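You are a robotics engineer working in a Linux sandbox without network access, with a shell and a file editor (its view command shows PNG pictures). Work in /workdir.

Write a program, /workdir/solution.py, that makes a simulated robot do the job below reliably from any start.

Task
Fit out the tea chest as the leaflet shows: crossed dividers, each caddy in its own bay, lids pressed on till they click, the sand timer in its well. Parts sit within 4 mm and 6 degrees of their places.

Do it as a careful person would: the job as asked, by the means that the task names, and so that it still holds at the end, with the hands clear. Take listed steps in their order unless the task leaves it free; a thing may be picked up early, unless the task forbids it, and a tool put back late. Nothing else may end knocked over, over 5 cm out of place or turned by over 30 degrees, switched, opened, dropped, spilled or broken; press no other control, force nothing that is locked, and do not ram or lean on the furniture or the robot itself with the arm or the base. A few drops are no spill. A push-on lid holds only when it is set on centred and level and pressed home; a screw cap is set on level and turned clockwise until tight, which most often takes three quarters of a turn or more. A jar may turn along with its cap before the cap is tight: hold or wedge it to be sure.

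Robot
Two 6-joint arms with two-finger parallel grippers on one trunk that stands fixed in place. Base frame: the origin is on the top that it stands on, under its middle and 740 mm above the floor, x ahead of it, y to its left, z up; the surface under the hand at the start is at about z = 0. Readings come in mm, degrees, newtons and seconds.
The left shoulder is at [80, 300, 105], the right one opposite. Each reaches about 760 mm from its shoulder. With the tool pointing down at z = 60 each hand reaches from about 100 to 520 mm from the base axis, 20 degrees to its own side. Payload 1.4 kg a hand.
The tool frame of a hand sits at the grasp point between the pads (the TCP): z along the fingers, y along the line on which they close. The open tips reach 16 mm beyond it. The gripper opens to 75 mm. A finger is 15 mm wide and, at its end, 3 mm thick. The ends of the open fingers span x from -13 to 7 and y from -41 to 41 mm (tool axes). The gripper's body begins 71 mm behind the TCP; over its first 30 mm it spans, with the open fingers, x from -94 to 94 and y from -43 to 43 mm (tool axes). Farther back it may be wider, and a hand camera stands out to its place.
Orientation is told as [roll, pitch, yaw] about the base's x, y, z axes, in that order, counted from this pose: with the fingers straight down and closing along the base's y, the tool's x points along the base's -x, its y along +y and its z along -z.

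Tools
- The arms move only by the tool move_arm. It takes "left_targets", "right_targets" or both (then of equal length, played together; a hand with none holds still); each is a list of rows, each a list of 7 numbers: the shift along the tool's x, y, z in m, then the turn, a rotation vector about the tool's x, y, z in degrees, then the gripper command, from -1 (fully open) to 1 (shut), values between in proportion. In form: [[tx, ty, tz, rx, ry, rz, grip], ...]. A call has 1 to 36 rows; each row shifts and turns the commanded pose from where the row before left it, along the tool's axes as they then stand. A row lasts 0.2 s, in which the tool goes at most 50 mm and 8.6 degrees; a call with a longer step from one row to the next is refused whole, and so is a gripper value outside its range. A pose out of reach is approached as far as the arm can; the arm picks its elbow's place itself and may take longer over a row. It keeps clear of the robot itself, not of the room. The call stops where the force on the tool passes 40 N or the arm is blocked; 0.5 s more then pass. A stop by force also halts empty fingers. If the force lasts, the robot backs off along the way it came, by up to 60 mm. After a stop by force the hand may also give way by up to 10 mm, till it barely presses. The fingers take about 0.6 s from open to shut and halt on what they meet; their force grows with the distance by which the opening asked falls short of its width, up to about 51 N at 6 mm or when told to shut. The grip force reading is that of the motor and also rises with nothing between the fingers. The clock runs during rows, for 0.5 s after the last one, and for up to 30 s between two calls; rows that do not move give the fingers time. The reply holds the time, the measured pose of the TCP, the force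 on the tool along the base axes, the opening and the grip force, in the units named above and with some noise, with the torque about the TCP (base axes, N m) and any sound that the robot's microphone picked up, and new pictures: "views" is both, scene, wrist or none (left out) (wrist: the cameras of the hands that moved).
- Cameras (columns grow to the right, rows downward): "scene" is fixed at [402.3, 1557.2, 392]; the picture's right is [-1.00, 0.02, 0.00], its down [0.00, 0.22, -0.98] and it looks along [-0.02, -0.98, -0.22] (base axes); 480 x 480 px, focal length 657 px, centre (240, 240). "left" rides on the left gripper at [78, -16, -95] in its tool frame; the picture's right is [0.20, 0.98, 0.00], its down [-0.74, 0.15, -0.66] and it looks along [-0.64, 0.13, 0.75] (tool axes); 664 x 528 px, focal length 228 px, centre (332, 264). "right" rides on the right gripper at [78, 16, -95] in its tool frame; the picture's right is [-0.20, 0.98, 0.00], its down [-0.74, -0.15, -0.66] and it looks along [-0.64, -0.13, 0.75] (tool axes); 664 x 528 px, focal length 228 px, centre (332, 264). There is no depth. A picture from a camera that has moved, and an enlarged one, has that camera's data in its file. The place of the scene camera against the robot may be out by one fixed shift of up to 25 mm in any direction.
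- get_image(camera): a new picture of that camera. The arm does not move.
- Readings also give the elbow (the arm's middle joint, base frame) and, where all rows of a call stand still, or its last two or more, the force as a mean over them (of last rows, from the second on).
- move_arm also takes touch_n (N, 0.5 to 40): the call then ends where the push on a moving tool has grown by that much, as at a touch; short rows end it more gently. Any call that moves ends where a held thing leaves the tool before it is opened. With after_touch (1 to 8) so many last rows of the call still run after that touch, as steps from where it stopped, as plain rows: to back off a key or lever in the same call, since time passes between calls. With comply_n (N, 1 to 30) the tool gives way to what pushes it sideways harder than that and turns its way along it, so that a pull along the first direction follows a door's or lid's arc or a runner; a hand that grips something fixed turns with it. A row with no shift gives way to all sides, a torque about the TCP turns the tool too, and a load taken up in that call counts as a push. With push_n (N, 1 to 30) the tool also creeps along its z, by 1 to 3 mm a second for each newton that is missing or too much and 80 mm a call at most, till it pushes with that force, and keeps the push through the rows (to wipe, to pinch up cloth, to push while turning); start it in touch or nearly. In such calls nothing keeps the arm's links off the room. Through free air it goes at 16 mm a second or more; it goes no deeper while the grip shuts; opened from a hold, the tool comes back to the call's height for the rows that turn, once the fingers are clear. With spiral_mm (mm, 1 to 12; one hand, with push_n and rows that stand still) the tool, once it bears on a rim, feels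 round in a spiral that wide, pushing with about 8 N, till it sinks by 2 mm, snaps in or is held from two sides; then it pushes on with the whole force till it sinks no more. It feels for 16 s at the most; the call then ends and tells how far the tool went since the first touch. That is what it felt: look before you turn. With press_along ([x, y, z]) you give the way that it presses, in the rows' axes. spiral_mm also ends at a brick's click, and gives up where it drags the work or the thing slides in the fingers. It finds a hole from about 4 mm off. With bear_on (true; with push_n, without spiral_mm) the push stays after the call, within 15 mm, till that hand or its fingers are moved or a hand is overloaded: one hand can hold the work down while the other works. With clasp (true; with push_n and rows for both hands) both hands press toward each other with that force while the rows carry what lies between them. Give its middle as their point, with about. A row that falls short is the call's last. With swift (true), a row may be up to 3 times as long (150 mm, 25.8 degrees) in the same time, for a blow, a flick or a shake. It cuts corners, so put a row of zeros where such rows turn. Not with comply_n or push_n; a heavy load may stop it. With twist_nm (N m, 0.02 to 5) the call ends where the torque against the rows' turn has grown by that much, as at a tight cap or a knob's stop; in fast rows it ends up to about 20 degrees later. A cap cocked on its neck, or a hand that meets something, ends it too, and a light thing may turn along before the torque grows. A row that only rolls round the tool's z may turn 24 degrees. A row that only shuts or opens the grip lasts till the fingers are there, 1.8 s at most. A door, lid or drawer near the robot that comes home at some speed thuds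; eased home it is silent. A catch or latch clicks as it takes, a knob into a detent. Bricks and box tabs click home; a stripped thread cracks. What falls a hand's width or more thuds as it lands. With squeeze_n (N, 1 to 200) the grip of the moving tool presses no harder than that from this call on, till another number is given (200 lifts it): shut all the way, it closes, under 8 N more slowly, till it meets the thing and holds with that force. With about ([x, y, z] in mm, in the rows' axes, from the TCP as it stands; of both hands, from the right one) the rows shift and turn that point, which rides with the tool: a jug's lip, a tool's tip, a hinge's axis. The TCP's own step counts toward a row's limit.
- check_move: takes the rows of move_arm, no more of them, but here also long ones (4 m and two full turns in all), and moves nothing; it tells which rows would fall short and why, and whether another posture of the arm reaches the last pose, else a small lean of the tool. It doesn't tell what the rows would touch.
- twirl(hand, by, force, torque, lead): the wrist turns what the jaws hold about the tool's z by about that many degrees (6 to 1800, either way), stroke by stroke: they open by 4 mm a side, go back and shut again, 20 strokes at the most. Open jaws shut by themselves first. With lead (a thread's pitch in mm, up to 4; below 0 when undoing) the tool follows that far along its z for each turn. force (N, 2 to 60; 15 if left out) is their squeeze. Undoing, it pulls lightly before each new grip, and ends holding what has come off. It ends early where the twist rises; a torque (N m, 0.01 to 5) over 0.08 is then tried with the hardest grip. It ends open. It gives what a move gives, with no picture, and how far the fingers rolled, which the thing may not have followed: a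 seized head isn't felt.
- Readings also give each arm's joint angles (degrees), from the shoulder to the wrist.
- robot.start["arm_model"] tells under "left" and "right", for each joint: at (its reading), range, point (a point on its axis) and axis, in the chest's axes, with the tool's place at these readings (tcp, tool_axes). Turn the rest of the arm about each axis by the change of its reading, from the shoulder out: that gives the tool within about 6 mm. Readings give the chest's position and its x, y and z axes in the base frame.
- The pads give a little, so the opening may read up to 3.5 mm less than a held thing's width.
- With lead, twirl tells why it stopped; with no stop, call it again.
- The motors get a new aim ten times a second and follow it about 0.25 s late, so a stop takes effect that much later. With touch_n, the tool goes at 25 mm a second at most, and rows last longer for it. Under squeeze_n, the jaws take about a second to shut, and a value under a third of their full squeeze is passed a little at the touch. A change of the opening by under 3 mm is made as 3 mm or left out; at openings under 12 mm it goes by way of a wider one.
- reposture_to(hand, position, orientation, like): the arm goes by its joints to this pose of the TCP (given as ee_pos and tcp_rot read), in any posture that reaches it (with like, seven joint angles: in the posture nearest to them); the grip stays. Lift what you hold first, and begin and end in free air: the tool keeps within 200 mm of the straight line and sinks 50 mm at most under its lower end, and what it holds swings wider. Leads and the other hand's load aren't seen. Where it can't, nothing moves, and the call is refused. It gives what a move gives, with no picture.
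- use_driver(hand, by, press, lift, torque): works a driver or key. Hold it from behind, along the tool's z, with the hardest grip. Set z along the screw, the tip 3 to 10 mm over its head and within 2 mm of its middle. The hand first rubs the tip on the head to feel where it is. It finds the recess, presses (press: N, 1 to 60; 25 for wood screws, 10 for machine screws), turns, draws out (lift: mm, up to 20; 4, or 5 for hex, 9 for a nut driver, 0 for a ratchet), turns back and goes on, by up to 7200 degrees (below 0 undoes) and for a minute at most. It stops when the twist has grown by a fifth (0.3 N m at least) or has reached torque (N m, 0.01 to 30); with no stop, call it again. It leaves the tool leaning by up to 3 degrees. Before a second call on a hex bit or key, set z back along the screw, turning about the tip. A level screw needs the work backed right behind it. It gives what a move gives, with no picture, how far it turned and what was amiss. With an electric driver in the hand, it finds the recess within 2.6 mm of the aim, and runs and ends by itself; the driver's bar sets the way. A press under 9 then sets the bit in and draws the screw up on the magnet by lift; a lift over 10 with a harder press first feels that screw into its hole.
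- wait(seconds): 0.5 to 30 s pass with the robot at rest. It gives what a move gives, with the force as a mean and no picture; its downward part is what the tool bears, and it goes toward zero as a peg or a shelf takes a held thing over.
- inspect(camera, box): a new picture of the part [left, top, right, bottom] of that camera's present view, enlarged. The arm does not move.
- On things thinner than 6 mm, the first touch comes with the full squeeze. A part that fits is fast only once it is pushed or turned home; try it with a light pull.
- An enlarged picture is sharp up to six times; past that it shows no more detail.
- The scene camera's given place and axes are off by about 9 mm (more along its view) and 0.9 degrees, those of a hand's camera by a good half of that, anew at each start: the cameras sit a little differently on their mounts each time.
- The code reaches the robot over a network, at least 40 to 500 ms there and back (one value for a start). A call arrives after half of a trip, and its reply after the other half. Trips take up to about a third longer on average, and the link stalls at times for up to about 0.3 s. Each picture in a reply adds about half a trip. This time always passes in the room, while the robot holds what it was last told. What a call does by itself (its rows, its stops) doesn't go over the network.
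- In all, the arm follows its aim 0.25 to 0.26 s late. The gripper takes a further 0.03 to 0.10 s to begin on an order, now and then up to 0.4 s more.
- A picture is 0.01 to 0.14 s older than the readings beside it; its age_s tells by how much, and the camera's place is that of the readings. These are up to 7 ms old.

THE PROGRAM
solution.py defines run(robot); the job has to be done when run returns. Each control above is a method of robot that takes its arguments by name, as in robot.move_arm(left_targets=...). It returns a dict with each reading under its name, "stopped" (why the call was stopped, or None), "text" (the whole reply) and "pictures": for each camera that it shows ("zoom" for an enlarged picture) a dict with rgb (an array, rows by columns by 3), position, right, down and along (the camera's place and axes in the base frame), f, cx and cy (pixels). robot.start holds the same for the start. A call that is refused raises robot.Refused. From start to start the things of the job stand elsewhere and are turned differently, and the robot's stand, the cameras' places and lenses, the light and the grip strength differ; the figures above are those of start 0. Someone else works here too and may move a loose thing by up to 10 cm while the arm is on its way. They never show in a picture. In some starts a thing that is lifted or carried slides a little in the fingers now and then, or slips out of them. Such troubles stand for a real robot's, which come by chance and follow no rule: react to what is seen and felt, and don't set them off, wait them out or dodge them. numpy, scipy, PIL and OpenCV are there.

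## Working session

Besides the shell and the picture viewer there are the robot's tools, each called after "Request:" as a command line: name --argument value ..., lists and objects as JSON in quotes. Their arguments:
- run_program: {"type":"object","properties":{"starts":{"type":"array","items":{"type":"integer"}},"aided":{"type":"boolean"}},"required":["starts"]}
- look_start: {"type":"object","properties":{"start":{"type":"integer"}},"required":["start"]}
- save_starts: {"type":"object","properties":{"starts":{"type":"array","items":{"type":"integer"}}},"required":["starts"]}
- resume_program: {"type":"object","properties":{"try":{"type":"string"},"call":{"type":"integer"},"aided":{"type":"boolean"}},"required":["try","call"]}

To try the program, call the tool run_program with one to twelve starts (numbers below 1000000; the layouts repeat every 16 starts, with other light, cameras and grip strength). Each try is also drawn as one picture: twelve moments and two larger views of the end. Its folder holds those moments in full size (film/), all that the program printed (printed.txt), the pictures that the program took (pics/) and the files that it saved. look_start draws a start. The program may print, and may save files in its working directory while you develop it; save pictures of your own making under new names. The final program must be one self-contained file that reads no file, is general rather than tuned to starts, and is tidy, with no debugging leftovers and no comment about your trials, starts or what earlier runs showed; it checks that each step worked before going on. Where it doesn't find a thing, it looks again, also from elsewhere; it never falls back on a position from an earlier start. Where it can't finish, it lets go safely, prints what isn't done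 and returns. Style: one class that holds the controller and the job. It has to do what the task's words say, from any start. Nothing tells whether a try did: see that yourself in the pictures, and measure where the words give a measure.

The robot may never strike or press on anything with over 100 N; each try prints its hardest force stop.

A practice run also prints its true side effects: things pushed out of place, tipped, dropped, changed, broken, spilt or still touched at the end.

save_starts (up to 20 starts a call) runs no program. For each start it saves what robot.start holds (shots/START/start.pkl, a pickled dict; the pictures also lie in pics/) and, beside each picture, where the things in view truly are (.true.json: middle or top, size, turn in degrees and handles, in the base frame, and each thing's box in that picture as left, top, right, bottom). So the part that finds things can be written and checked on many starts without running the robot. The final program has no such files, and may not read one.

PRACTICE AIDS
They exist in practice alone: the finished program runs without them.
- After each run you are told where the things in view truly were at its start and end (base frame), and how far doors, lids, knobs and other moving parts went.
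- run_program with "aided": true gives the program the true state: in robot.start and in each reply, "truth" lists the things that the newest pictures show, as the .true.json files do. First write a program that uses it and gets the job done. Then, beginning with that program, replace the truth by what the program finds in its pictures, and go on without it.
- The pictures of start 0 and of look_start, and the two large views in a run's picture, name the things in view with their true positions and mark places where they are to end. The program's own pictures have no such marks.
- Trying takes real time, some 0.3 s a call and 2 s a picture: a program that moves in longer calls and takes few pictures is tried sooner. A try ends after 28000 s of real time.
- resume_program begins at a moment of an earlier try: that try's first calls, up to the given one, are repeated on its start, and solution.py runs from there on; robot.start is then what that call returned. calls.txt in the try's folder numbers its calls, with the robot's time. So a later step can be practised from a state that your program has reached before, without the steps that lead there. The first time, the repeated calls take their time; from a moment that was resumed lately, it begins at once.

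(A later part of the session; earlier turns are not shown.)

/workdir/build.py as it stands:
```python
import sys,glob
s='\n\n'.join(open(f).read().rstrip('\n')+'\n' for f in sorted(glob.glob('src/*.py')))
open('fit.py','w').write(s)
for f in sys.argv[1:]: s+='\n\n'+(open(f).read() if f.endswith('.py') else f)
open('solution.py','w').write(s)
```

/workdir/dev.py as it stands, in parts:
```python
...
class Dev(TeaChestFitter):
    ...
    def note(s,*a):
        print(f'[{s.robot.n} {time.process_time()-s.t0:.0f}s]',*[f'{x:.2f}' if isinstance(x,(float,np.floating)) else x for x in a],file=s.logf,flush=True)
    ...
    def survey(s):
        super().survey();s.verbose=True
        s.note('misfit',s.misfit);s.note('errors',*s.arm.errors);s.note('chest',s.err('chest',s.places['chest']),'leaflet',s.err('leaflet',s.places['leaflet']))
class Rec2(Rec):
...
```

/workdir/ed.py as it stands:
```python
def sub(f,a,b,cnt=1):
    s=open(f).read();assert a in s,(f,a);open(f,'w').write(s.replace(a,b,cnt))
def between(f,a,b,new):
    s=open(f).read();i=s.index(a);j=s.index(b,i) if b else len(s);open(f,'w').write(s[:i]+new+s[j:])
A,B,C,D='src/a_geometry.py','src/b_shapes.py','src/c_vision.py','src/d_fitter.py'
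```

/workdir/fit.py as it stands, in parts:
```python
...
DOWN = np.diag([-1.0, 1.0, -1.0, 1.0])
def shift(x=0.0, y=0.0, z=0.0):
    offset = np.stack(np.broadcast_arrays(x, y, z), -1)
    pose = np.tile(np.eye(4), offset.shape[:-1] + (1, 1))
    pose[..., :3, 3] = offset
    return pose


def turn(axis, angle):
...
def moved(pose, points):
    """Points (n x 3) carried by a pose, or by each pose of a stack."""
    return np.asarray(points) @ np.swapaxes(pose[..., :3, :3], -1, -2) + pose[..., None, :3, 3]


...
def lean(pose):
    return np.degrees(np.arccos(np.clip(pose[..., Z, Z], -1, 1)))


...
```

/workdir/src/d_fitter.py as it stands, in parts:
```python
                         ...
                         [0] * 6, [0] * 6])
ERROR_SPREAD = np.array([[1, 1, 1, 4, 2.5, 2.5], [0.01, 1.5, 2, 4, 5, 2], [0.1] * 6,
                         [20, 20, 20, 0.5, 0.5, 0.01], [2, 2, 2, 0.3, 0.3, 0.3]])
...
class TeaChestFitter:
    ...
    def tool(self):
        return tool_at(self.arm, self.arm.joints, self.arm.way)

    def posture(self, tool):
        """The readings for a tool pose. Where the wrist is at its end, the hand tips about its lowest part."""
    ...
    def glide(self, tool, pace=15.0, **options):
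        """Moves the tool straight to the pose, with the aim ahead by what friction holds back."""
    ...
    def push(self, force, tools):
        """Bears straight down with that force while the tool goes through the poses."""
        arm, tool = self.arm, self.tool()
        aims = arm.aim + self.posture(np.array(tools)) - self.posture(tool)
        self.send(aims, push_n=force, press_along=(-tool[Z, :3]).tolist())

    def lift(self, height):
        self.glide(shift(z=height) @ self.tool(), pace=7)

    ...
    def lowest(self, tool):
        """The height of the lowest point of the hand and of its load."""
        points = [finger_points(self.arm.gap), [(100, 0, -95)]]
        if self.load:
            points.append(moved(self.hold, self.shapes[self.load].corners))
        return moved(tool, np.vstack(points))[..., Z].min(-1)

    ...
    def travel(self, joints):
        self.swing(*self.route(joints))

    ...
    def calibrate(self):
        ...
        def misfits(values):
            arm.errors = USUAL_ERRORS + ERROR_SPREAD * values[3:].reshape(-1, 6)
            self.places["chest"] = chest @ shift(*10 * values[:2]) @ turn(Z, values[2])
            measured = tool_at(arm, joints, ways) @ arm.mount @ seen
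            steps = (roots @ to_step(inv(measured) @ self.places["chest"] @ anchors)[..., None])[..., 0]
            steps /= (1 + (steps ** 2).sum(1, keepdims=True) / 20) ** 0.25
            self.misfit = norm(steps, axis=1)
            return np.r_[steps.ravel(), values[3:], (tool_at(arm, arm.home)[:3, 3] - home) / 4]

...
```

View /workdir/v/a.png

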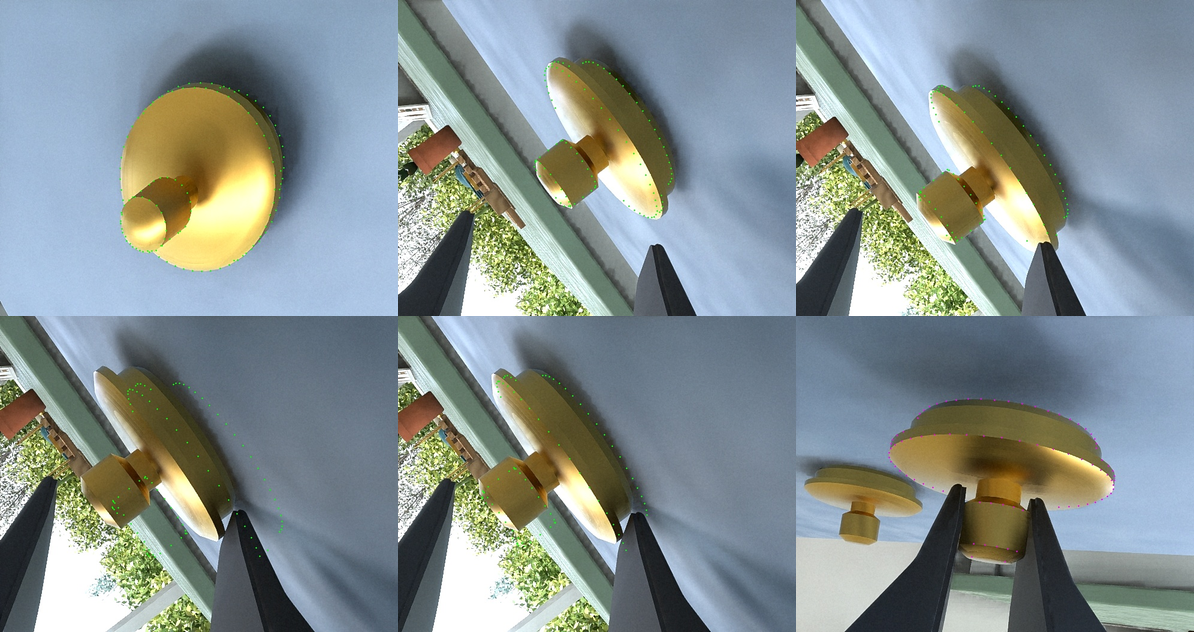

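```bash
cd /workdir && python - <<'E'
from ed import *
sub(D,'[[1, 1, 1, 4, 2.5, 2.5]','[[0.15, 1, 1, 4, 2.5, 2.5]')
sub(D,'- home) / 4]','- home) / (1, 1, 3)]')
E
cat > x4.py <<'E'
def run(robot):
    d=Dev(Rec2(robot));d.survey();arm=d.arm
    P=shift(390,330)@turn(Z,5)
    for gap in (15,36):
      arm.gap=gap
      for t in (30,44,52,58,64):
        T=P@turn(Y,-t)@DOWN;T=shift(z=15-d.lowest(T))@T
        d.travel(d.posture(T)) if t==30 else d.glide(T)
        d.glide(shift(z=-30)@T,pace=1,touch_n=3);d.push(2,[d.tool()]*5)
        W=d.tool();d.note('touch',gap,t,180-lean(W),W[2,3],moved(W,[(-5.1,0,16),(-94,0,-71),(-97,0,-68)])[:,2],d.reply[arm.name+'_wrist_force'])
        d.lift(20)
E
python build.py dev.py x4.py
```

```text
(no output)
```

Request:
run_program --starts '[2]' --aided true

```text
start 2: the program ran to its end; ended at 230 s after 98 calls; force stops 0; side effects: none; picture: runs/022_start2/film.png
truly, at the start (base frame, mm): tea chest middle [384.0, 153.0, 26.0], turned 18.0 degrees; pale divider middle [510.0, 378.0, 30.0], turned -70.0 degrees; dark divider middle [461.0, 361.0, 30.0], turned -70.0 degrees; tea caddy middle [146.0, 263.0, 37.0], turned 138.0 degrees; tea caddy middle [276.0, -57.0, 37.0], turned 78.0 degrees; tea caddy middle [214.0, 80.0, 37.0], turned 104.0 degrees; tea caddy middle [103.0, -118.0, 37.0], turned -171.0 degrees; sand timer middle [197.0, 196.0, 39.0], turned -73.0 degrees; caddy lid middle [783.0, 395.0, 14.0], turned 69.0 degrees; caddy lid middle [768.0, 506.0, 14.0], turned 175.0 degrees; caddy lid middle [568.0, 237.0, 14.0], turned -130.0 degrees; caddy lid middle [643.0, 538.0, 14.0], turned 165.0 degrees; divider stand middle [485.0, 370.0, 10.0], turned -160.0 degrees; leaflet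 middle [548.0, -22.0, 133.0], turned -140.0 degrees
truly, at the end (base frame, mm): tea chest middle [384.0, 153.0, 26.0], turned 18.0 degrees; pale divider middle [510.0, 378.0, 30.0], turned -70.0 degrees; dark divider middle [461.0, 361.0, 30.0], turned -70.0 degrees; tea caddy middle [146.0, 263.0, 37.0], turned 138.0 degrees; tea caddy middle [276.0, -57.0, 37.0], turned 78.0 degrees; tea caddy middle [214.0, 80.0, 37.0], turned 104.0 degrees; tea caddy middle [103.0, -118.0, 37.0], turned -171.0 degrees; sand timer middle [197.0, 196.0, 39.0], turned -73.0 degrees; caddy lid middle [783.0, 395.0, 14.0], turned 69.0 degrees; caddy lid middle [768.0, 506.0, 14.0], turned 175.0 degrees; caddy lid middle [568.0, 237.0, 14.0], turned -130.0 degrees; caddy lid middle [643.0, 538.0, 14.0], turned 165.0 degrees; divider stand middle [485.0, 370.0, 10.0], turned -160.0 degrees; leaflet middle [548.0, -22.0, 133.0], turned -140.0 degrees
```

```bash
cd /workdir && ./lg 022 "touch|errors|chest \[|examine lid"
```

```text
== runs/022_start2
[53 22s] examine lid 1 0.90 0.97 1.00 [  0.7  -2.1  -3.  130. ]
[55 23s] examine lid 2 0.88 0.93 1.00 [   2.     0.1   -1.6 -165. ]
[57 24s] examine lid 3 0.88 1.00 1.00 [  2.9   1.6  -1.3 -69. ]
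[59 24s] examine lid 4 0.91 0.93 1.00 [   2.6    1.5   -2.5 -175. ]
[59 24s] errors [ 0.01  0.27 -0.31 -3.71 -0.12 -1.15] [-0.    1.13 -0.01  2.27  6.22  0.  ] [-0.1  -0.01 -0.   -0.05 -0.15 -0.08] [-16.83  -0.55   2.47   0.17  -0.68   0.
[59 24s] chest [ 0.8  0.5  0.  -0.3] leaflet [ -0.6 -14.4   0.    5.2]
[62 24s] touch 15 30 29.96 18.48 [  7.16 126.92 125.82] [-0.7, 0.4, 2.1]
[66 25s] touch 15 44 43.54 18.75 [ 10.67 134.97 134.86] [1.0, 0.1, 1.2]
[70 25s] touch 15 52 51.62 16.00 [ 10.07 133.77 134.26] [-8.8, -1.2, 11.9]
[74 25s] touch 15 58 57.51 30.99 [ 26.69 148.41 149.33] [-0.1, -0.3, 0.7]
[78 25s] touch 15 64 64.51 50.71 [ 48.43 166.11 167.53] [0.5, -0.3, -0.5]
[82 25s] touch 36 30 29.05 18.24 [  6.73 125.96 124.79] [-1.4, 1.0, 1.1]
[86 25s] touch 36 44 43.73 17.70 [  9.66 133.98 133.89] [-0.6, -0.3, 0.0]
[90 25s] touch 36 52 52.02 15.48 [  9.65 133.26 133.78] [-13.6, -2.0, 16.1]
[94 25s] touch 36 58 57.61 34.52 [ 30.25 151.93 152.85] [0.0, 0.3, 0.7]
[98 25s] touch 36 64 63.32 48.01 [ 45.38 163.88 165.22] [-0.3, 0.8, 1.0]
```

```bash
cd /workdir && wc -l src/*.py dev.py && sed -n 1,420p src/d_fitter.py
```

```text
  130 src/a_geometry.py
  209 src/b_shapes.py
  248 src/c_vision.py
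  937 src/d_fitter.py
   69 dev.py
 1593 total
# ---------------------------------------------------------------------------- the job

JOINT_RANGE = np.array([[-140, -85, 20, -86, -86, -116], [140, 115, 170, 87, 86, 116]])
JOINT_LAG = np.array([0.05, 0.25, 0.1, 0.45, 0.4, 0.35])
SWINGS = np.array([-70, 115])
LOOKOUT = np.array([0.0, -30, 100, 85, 0, 0])
# An arm's errors, by rows: the joints' offsets, their sag per metre of lever, their play;
# the tool's drift and the foot's lean; the tool's place on the wrist.
USUAL_ERRORS = np.array([[0] * 6, [0, 1, 0, 5, 5, 0], [-0.1, -0.04, -0.02, -0.02, -0.07, -0.04],
                         [0] * 6, [0] * 6])
ERROR_SPREAD = np.array([[0.15, 1, 1, 4, 2.5, 2.5], [0.01, 1.5, 2, 4, 5, 2], [0.1] * 6,
                         [20, 20, 20, 0.5, 0.5, 0.01], [2, 2, 2, 0.3, 0.3, 0.3]])
LABEL_SPAN = 119
CAMERA_DOUBT = (0.3, 0.3, 0.3, 0.08, 0.08, 0.08)


def handling(width, point, depth, headings, symmetry, slants=(), **facts):
    """How a kind of part is taken: at which of its points, how deep along the fingers and from
    how many sides. Slants are further pairs of the hand's tilt and roll that reach farther."""
    slants = np.array([(tilt, 0) for tilt in (0, 8, 15, 22, 30, 37, 44, 50)] + list(slants))
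    index, around = grid(range(len(slants)), np.arange(headings) * 360 / headings)
    tilt, roll = slants[index].T
    grasps = turn(Z, around) @ shift(*point) @ turn(Y, -tilt) @ turn(Z, roll) @ DOWN @ shift(z=-depth)
    return SimpleNamespace(width=width, point=point, grasps=grasps, tilt=tilt, roll=roll, around=around,
                           headings=headings, turns=turn(Z, np.arange(symmetry) * 360 / symmetry), **facts)


INWARD = [(-12, 0), (-24, 0), (-36, 0)]
# gap: the opening on the way to the part; rise: how deep it goes into its seat;
# steepest: the hand's greatest tilt for seating it.
HANDLING = {
    **dict.fromkeys(DIVIDERS, handling(6, (18, 0, 28), 8, 2, 2, gap=32, squeeze=50, rise=43, steepest=50)),
    **dict.fromkeys(CADDIES, handling(50, (0, 0, 66), 8, 24, 1, gap=75, squeeze=30, rise=43, steepest=44,
                                      slants=INWARD)),
    **dict.fromkeys(LIDS, handling(16, (0, 0, 21.5), 10, 24, 24, gap=40, squeeze=40, rise=7, steepest=30,
                                   slants=INWARD + [(tilt, side * roll) for side in (-1, 1) for tilt, roll in
                                           ((54, 20), (57, 29), (60, 36), (63, 42), (66, 48))])),
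    "sand timer": handling(28, (0, 0, 72), 8, 24, 24, gap=55, squeeze=20, rise=25, steepest=37,
                           slants=INWARD + [(56, 0), (62, 0)]),
}
SEATS = {  # in the leaflet's order: what carries each part, and where
    **{name: ("chest", shift(z=CHEST_FLOOR) @ turn(Z, yaw)) for name, yaw in zip(DIVIDERS, (0, 90))},
    **{name: ("chest", shift(x * BAY, y * BAY, CHEST_FLOOR))
       for name, (x, y) in zip(CADDIES, ((-1, 1), (1, 1), (-1, -1), (1, -1)))},
    **{name: (caddy, shift(z=67)) for name, caddy in zip(LIDS, CADDIES)},
    "sand timer": ("chest", shift(WELL_X, 0, CHEST_FLOOR)),
}


class Setback(Exception):
    """A step did not work out."""


class Missing(Setback):
    """A thing is not where it was thought to be."""

    def __init__(self, name):
        super().__init__(f"the {name} is not where it was")
        self.name = name


def make_arm(start, name):
    inward = 1 if name == "right" else -1
    mount = shift(79, 16 * inward, -95)
    mount[:3, :3] = Rotation.from_matrix([[-0.203 * inward, -0.7384, -0.6432],
                                          [0.9792, -0.153 * inward, -0.1332 * inward],
                                          [0, -0.6568, 0.754]]).as_matrix()
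    arm = SimpleNamespace(name=name, inward=inward, mount=mount, errors=USUAL_ERRORS, gap=75.0,
                          foot=shift(*start["chest position"]) @ shift(60, -300 * inward),
                          way=np.zeros(6), gains=None, views=[], sights=[])
    arm.home = arm.aim = arm.joints = read_joints(arm, start)
    return arm


def read_joints(arm, reply):
    pose = shift(*reply[f"{arm.name}_ee_pos"])
    pose[:3, :3] = Rotation.from_euler("xyz", reply[f"{arm.name}_tcp_rot"], degrees=True).as_matrix()
    return joints_for(inv(arm.foot) @ pose @ DOWN)


def joint_errors(arm, joints):
    """How far the joints are from their readings. The drift fades as the elbow straightens."""
    offsets, sag, _, base, _ = arm.errors
    bent = np.clip(joints, (-180, -180, 32, -180, -80, -180), (180, 180, 170, 180, 80, 180))
    drift = np.degrees(inv(jacobian(bent))[..., :3] @ base[:3])
    return offsets + sag * levers(joints) + drift / np.maximum(abs(drift).max(-1, keepdims=True) / 9, 1)


def foot_of(arm):
    return arm.foot @ to_pose(arm.errors[3] * (0, 0, 0, 1, 1, 1))


def tool_at(arm, joints, way=0.0):
    """Where the tool truly is at these readings, after the joints last turned that way."""
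    true_joints = joints + joint_errors(arm, joints) + arm.errors[2] * way
    return foot_of(arm) @ link_poses(true_joints)[-1] @ to_pose(arm.errors[4])


def joints_at(arm, tool):
    """The inverse of tool_at."""
    joints = true_joints = joints_for(inv(foot_of(arm)) @ tool @ inv(to_pose(arm.errors[4])))
    for gain in (1, 0.7, 0.85, 1):
        joints = joints + gain * (true_joints - joint_errors(arm, joints) - joints)
    return joints


def slack(arm, joints):
    """How much farther the arm could stretch."""
    bend = (joints + joint_errors(arm, joints))[..., 2] - ELBOW_CRANK
    return (UPPER_ARM + FOREARM) * (1 - np.cos(np.radians(bend / 2)))


def room(arm, joints):
    """How far the joints are from the ends of their ranges; below zero also where the arm is too short."""
    return np.minimum(np.minimum(joints - JOINT_RANGE[0], JOINT_RANGE[1] - joints).min(-1), slack(arm, joints) - 1)


def rows_for(arm, aims):
    """The targets that take the arm's aim through these postures."""
    poses = link_poses(np.vstack([arm.aim, *aims]))[-1]
    steps = to_step(inv(poses[:-1]) @ poses[1:]) / (1000, 1000, 1000, 1, 1, 1)
    return {f"{arm.name}_targets": [[*step, 1 - float(arm.gap) / 37.5] for step in steps.tolist()]}


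def in_steps(postures, length=35.0, angle=7.0):
    """The way through the postures, in steps of the tool that are about that long at most."""
    steps = []
    for start, end in zip(postures, postures[1:]):
        poses = link_poses(np.linspace(start, end, 11))[-1]
        size = norm(to_step(inv(poses[:-1]) @ poses[1:]).reshape(-1, 2, 3), axis=2) / (length, angle)
        steps += list(np.linspace(start, end, 2 + int(10 * size.max()))[1:])
    return np.array(steps)


def overlooked(cameras, points):
    """How well a hand camera sees points from above, from 0 to 1, if nothing is in between."""
    x, y, z = np.moveaxis(moved(inv(cameras), points), -1, 0)
    aside = norm(points[:, :2] - cameras[..., None, :2, 3], axis=-1) / cameras[..., None, Z, 3]
    return ((abs(x) < 1.1 * z) & (y > -0.95 * z) & (y < -0.2 * z)) * np.clip(2 - aside, 0.01, 1)


def convincing(found):
    return found.quality > 0.7 and found.share > 0.45


def upright(pose):
    return shift(*pose[:3, 3]) @ turn(Z, heading(pose))


class TeaChestFitter:
    """Does the job with the arm that is nearer to the chest."""

    def __init__(self, robot):
        self.robot, self.reply = robot, robot.start
        self.arms = [make_arm(robot.start, name) for name in ("left", "right")]
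        self.shapes, self.places = dict(SHAPES, wall=WALL), {}
        self.lost = {**dict.fromkeys((*CADDIES, "stand", "sand timer", *LIDS), np.eye(4)), **IN_STAND}
        self.carriers = dict.fromkeys(DIVIDERS, "stand")
        self.hints, self.dismissed, self.table = {}, [], None
        self.load = self.hold = None
        self.done, self.clicked, self.setbacks = set(), set(), dict.fromkeys(SEATS, 0)
        self.random = np.random.default_rng(0)

    # ------------------------------------------------------------------------ moving

    def tool(self):
        return tool_at(self.arm, self.arm.joints, self.arm.way)

    def posture(self, tool):
        """The readings for a tool pose. Where the wrist is at its end, the hand tips about its lowest part."""
        tip = tool @ (self.hold if self.load else shift(z=12))
        for _ in range(5):
            joints = joints_at(self.arm, tool)
            excess = np.clip(joints[..., 3] - JOINT_RANGE[1, 3], 0, 10)
            pivot = shift(*tip[..., :3, 3].T) @ turn(Z, joints[..., 0])
            tool = pivot @ turn(Y, -excess / 2) @ inv(pivot) @ tool
        return joints

    def send(self, aims, **options):
        """Plays one row for each aim of the joints. Tells whether all of them ran."""
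        arm = self.arm
        for first in range(0, len(aims), 36):
            part = aims[first:first + 36]
            self.reply = self.robot.move_arm(**rows_for(arm, part), **options)
            if any(word in str(self.reply.get("heard")) for word in ("snap", "click")):
                self.clicked.add(self.load)
            for change in np.diff([arm.aim, *part], axis=0):
                arm.way = np.clip(arm.way + change / JOINT_LAG, -1, 1)
            arm.joints = read_joints(arm, self.reply)
            arm.aim = arm.joints + JOINT_LAG * arm.way
            if self.reply["stopped"]:
                return False
            if "push_n" not in options and abs(part[-1] - arm.aim).max() < 3:
                arm.aim += 0.35 * (part[-1] - arm.aim)
        return True

    def swing(self, *postures):
        if not self.send([*in_steps([self.arm.aim, *postures]), postures[-1]]):
            if self.load:
                self.set_gap(0)
                self.check_grip()
            raise Setback("the arm was stopped on its way")

    def glide(self, tool, pace=15.0, **options):
        """Moves the tool straight to the pose, with the aim ahead by what friction holds back."""
        arm, start = self.arm, self.tool()
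        step = to_step(inv(start) @ tool)
        count = 1 + int(max(norm(step[:3]) / pace, norm(step[3:]) / 5))
        path = self.posture(start @ to_pose(np.linspace(0 * step, step, count + 1)))
        way, aims = arm.way, []
        for before, after in zip(path, path[1:]):
            way = np.clip(way + (after - before) / 0.15, -1, 1)
            aims.append(after + (JOINT_LAG - arm.errors[2]) * way)
        return self.send(aims + aims[-1:], **options)

    def set_gap(self, gap, **options):
        """Opens or shuts the fingers and gives the opening that they reach."""
        self.arm.gap = gap
        self.send([self.arm.aim] * 3, **options)
        return self.opening()

    def opening(self):
        return self.reply[f"{self.arm.name}_opening"]

    def push(self, force, tools):
        """Bears straight down with that force while the tool goes through the poses."""
        arm, tool = self.arm, self.tool()
        aims = arm.aim + self.posture(np.array(tools)) - self.posture(tool)
        self.send(aims, push_n=force, press_along=(-tool[Z, :3]).tolist())

    def lift(self, height):
        self.glide(shift(z=height) @ self.tool(), pace=7)

    def clearance(self, joints, opening, spared=()):
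        """The gaps that the fingers and the rest of the arm keep from all that is known."""
        arm = self.arm
        tool = tool_at(arm, joints)
        links = [foot_of(arm) @ link for link in link_poses(joints + joint_errors(arm, joints))]
        balls = [(tool, [(x, y, -85, 28) for x in (-72, -44, -16) for y in (-25, 25)]
                  + [(-44, 0, -130, 34), (-44, 0, -166, 36), (20, 0, -115, 14), (52, 0, -115, 18),
                     (87, 18 * arm.inward, -108, 19)]),
                 (links[3], [(0, 0, 0, 38), (35, 0, -65, 40), (70, 0, -65, 40)]),
                 (links[2], [(0, 0, z, 35) for z in range(0, 250, 50)])]
        middles = np.concatenate([moved(pose, np.array(rows)[:, :3]) for pose, rows in balls], -2)
        radii = np.array([row[3] for _, rows in balls for row in rows])
        points = np.concatenate([middles, moved(tool, finger_points(opening))], -2)
        gaps = self.gaps(points, spared)
        upper_arm = norm(moved(inv(links[1]), middles[..., :6, :])[..., :2], axis=-1).min(-1) - 85
        return gaps[..., len(radii):].min(-1), np.minimum((gaps[..., :len(radii)] - radii).min(-1), upper_arm)

    def gaps(self, points, spared=(), table=True):
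        gaps = [distance(self.shapes[name], pose, points, cap=80.0)
                for name, pose in self.places.items() if name not in spared]
        return np.min(gaps + [points[..., Z]] * table, axis=0)

    def lowest(self, tool):
        """The height of the lowest point of the hand and of its load."""
        points = [finger_points(self.arm.gap), [(100, 0, -95)]]
        if self.load:
            points.append(moved(self.hold, self.shapes[self.load].corners))
        return moved(tool, np.vstack(points))[..., Z].min(-1)

    def way_up(self, joints):
        """Postures that lift the hand over all the parts, as straight as the joints allow."""
        arm, postures = self.arm, [joints]
        tool = tool_at(arm, joints)
        pivot = shift(*tool[:3, 3]) @ turn(Z, joints[0])
        spare = norm(tool[:2, 3] - arm.foot[:2, 3]) - 150
        for rise in range(15, 200, 15):
            if self.lowest(tool_at(arm, postures[-1])) > 118:
                break
            tip, back = grid(range(0, 50, 2), np.unique(np.minimum(range(0, 100, 5), max(spare, -0.8 * rise))))
            options = joints_at(arm, pivot @ shift(-back, 0, rise) @ turn(Y, -tip) @ inv(pivot) @ tool)
            postures.append(options[np.argmin(tip + back - 100 * np.minimum(room(arm, options), 0))])
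        return postures

    def route(self, joints):
        """The way up, across and down to the posture, with the arm drawn in as far as needed."""
        up, down = self.way_up(self.arm.aim), self.way_up(joints)[::-1]
        routes = []
        for fold in (0, 0.15, 0.3, 0.5, 0.75, 1):
            across = [end + fold * (LOOKOUT - end) * (0, 1, 1, 1, 1, 0) for end in (up[-1], down[0])]
            steps = in_steps([up[-1], *across, down[0]])
            gaps = np.minimum(np.minimum(*self.clearance(steps, self.arm.gap)),
                              self.lowest(tool_at(self.arm, steps)) - 90)
            routes.append((np.maximum(25 - gaps, 0).max() + 3 * fold, across))
        return [*up[1:], *min(routes, key=lambda pair: pair[0])[1], *down]

    def travel(self, joints):
        self.swing(*self.route(joints))

    def stand_off(self, joints):
        """Goes to a high posture and there takes empty fingers out of the camera's way."""
        self.travel(joints)
        if not self.load and self.arm.gap < 75:
            self.set_gap(75)

    def reaches(self, tool):
        """Whether the robot itself sees nothing against taking the hand there."""
        steps = in_steps([self.arm.aim, *self.route(self.posture(shift(z=-3) @ tool))])
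        steps = steps[::-(1 + len(steps) // 36)][::-1]
        return "fall short" not in self.robot.check_move(**rows_for(self.arm, steps))["text"]

    # ------------------------------------------------------------------------ looking

    def snap(self):
        return self.robot.get_image(camera=self.arm.name)["pictures"][self.arm.name]

    def look(self, picture=None):
        arm = self.arm
        view = make_view(picture or self.snap(), arm.gains)
        view.joints, view.way = arm.joints, arm.way
        view.hand = hand_shape(self.reply[f"{arm.name}_opening"])
        view.camera = self.tool() @ arm.mount
        return view

    def view_from(self, camera):
        """A stand-in for the picture from that pose, good for its geometry alone."""
        return SimpleNamespace(**{**vars(self.arm.views[0]), "camera": camera})

    def look_at(self, *parts, margin=15.0):
        """An enlarged view of some things (name and pose each)."""
        whole = self.view_from(self.tool() @ self.arm.mount)
        points = np.vstack([moved(pose, self.shapes[name].corners) for name, pose in parts])
        pixels = pixels_of(whole, np.vstack([points + step for step in margin * np.r_[np.eye(3), -np.eye(3)]]))
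        low, high = np.clip([pixels.min(0), pixels.max(0)], 0, whole.size)
        half = whole.size * max(*(high - low) / whole.size, 0.25) / 2
        middle = np.clip((low + high) / 2, half, whole.size - half)
        box = [round(value) for value in (*middle - half, *middle + half)]
        return self.look(self.robot.inspect(camera=self.arm.name, box=box)["pictures"]["zoom"])

    def screens(self, view, name):
        """All that may hide the named thing."""
        tool = view.camera @ inv(self.arm.mount)
        poses = {**self.places, self.load: tool @ self.hold} if self.load else self.places
        return [(view.hand, tool)] + [(self.shapes[other], pose) for other, pose in poses.items()
                                      if other not in (name, "wall")]

    def outline(self, name):
        """A thing's shape; while it is lost, that takes in what it carries."""
        shape = self.shapes[name]
        for rider in self.riders(name) if name in self.lost else ():
            shape = joined(shape, self.outline(rider), inv(self.lost[name]) @ self.lost[rider])
        return shape

    def riders(self, name):
        return [rider for rider, carrier in self.carriers.items() if carrier == name]

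    def set_place(self, name, pose):
        """Notes a thing's pose; what it carries goes along."""
        known = {**self.lost, **self.places}
        self.places[name] = pose
        self.lost.pop(name, None)
        for rider in self.riders(name):
            self.set_place(rider, pose @ inv(known[name]) @ known[rider])

    def forget(self, name):
        self.lost[name] = self.places.pop(name)
        for rider in self.riders(name):
            self.forget(rider)

    def fit(self, view, name, pose, pivot, spread):
        """Matches the thing in the picture. The result's merit counts both edges and colours."""
        shape, screens = self.outline(name), self.screens(view, name)
        found = match(view, shape, pose, pivot, spread, screens)
        if not found:
            return SimpleNamespace(view=view, pose=pose, quality=0.0, merit=0.0, share=0.0, colour=0.0)
        found.view = view
        found.colour = colour_scores(view, shape, found.pose, np.zeros((1, 3)), screens)[0][0]
        found.merit = found.quality * found.colour ** 0.5 * min(1, found.share / 0.6)
        return found

    def fit_standing(self, view, name, pose, doubt):
        shape = self.shapes[name]
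        spread = (doubt, doubt, 0.6 * doubt, 0.4, 0.4, 0.01 if shape.drums else 0.4 * doubt)
        found = self.fit(view, name, pose, pose @ shift(z=shape.height), spread)
        found.pose = upright(found.pose @ shift(z=shape.height)) @ shift(z=-shape.height)
        return found

    def confirm(self, name, doubt, view=None):
        """Measures anew a thing that should be about where it was. Tells whether it is in sight."""
        pose, share = self.places[name], 1.0
        for doubt in (doubt, 2 * doubt + 2):
            found = self.fit_standing(view or self.look_at((name, pose), margin=6 + 3 * doubt), name, pose, doubt)
            if found.quality > 0.6:
                self.set_place(name, found.pose)
                return True
            view, share = None, min(share, found.share)
        if share > 0.3:
            raise Missing(name)
        return False

    def review(self):
        """Makes sure that the things near the hand are still in their places."""
        view = self.look()
        for name in (*CADDIES, *LIDS, "sand timer", "stand", "chest"):
            if name not in self.carriers and norm((self.places[name] - self.tool())[:2, 3]) < 220:
                found = self.fit_standing(view, name, self.places[name], 3)
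                if found.share > 0.7 and found.quality < 0.55:
                    self.confirm(name, 4)

    def guesses(self, view, name, spot, depths=(0,)):
        """The likeliest poses of the thing near a spot, going by colour. Depths are relative."""
        shape, screens = self.outline(name), self.screens(view, name)
        ray = np.append(spot, 0) - view.camera[:3, 3]
        shifts = table_shifts(0.5 * shape.radius, 1.5 * shape.band)
        shifts = np.vstack([shifts + depth * ray for depth in depths])
        results = []
        for yaw in range(0, 360, 360 if shape.drums else 15):
            pose = shift(*spot) @ turn(Z, yaw)
            scores, share = colour_scores(view, shape, pose, shifts, screens)
            results.append((scores.max() * min(1, share / 0.6), shift(*shifts[scores.argmax()]) @ pose))
        return [pose for score, pose in sorted(results, key=lambda result: -result[0])[:4] if score > 0.15]

    def vacant(self, spot):
        """Whether something could stand there, given what is known to stand elsewhere."""
        return self.gaps(np.array([[*spot, 10.0]]))[0] > 5 and norm(spot - self.arm.foot[:2, 3]) < 880

    def suspects(self, name, views):
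```

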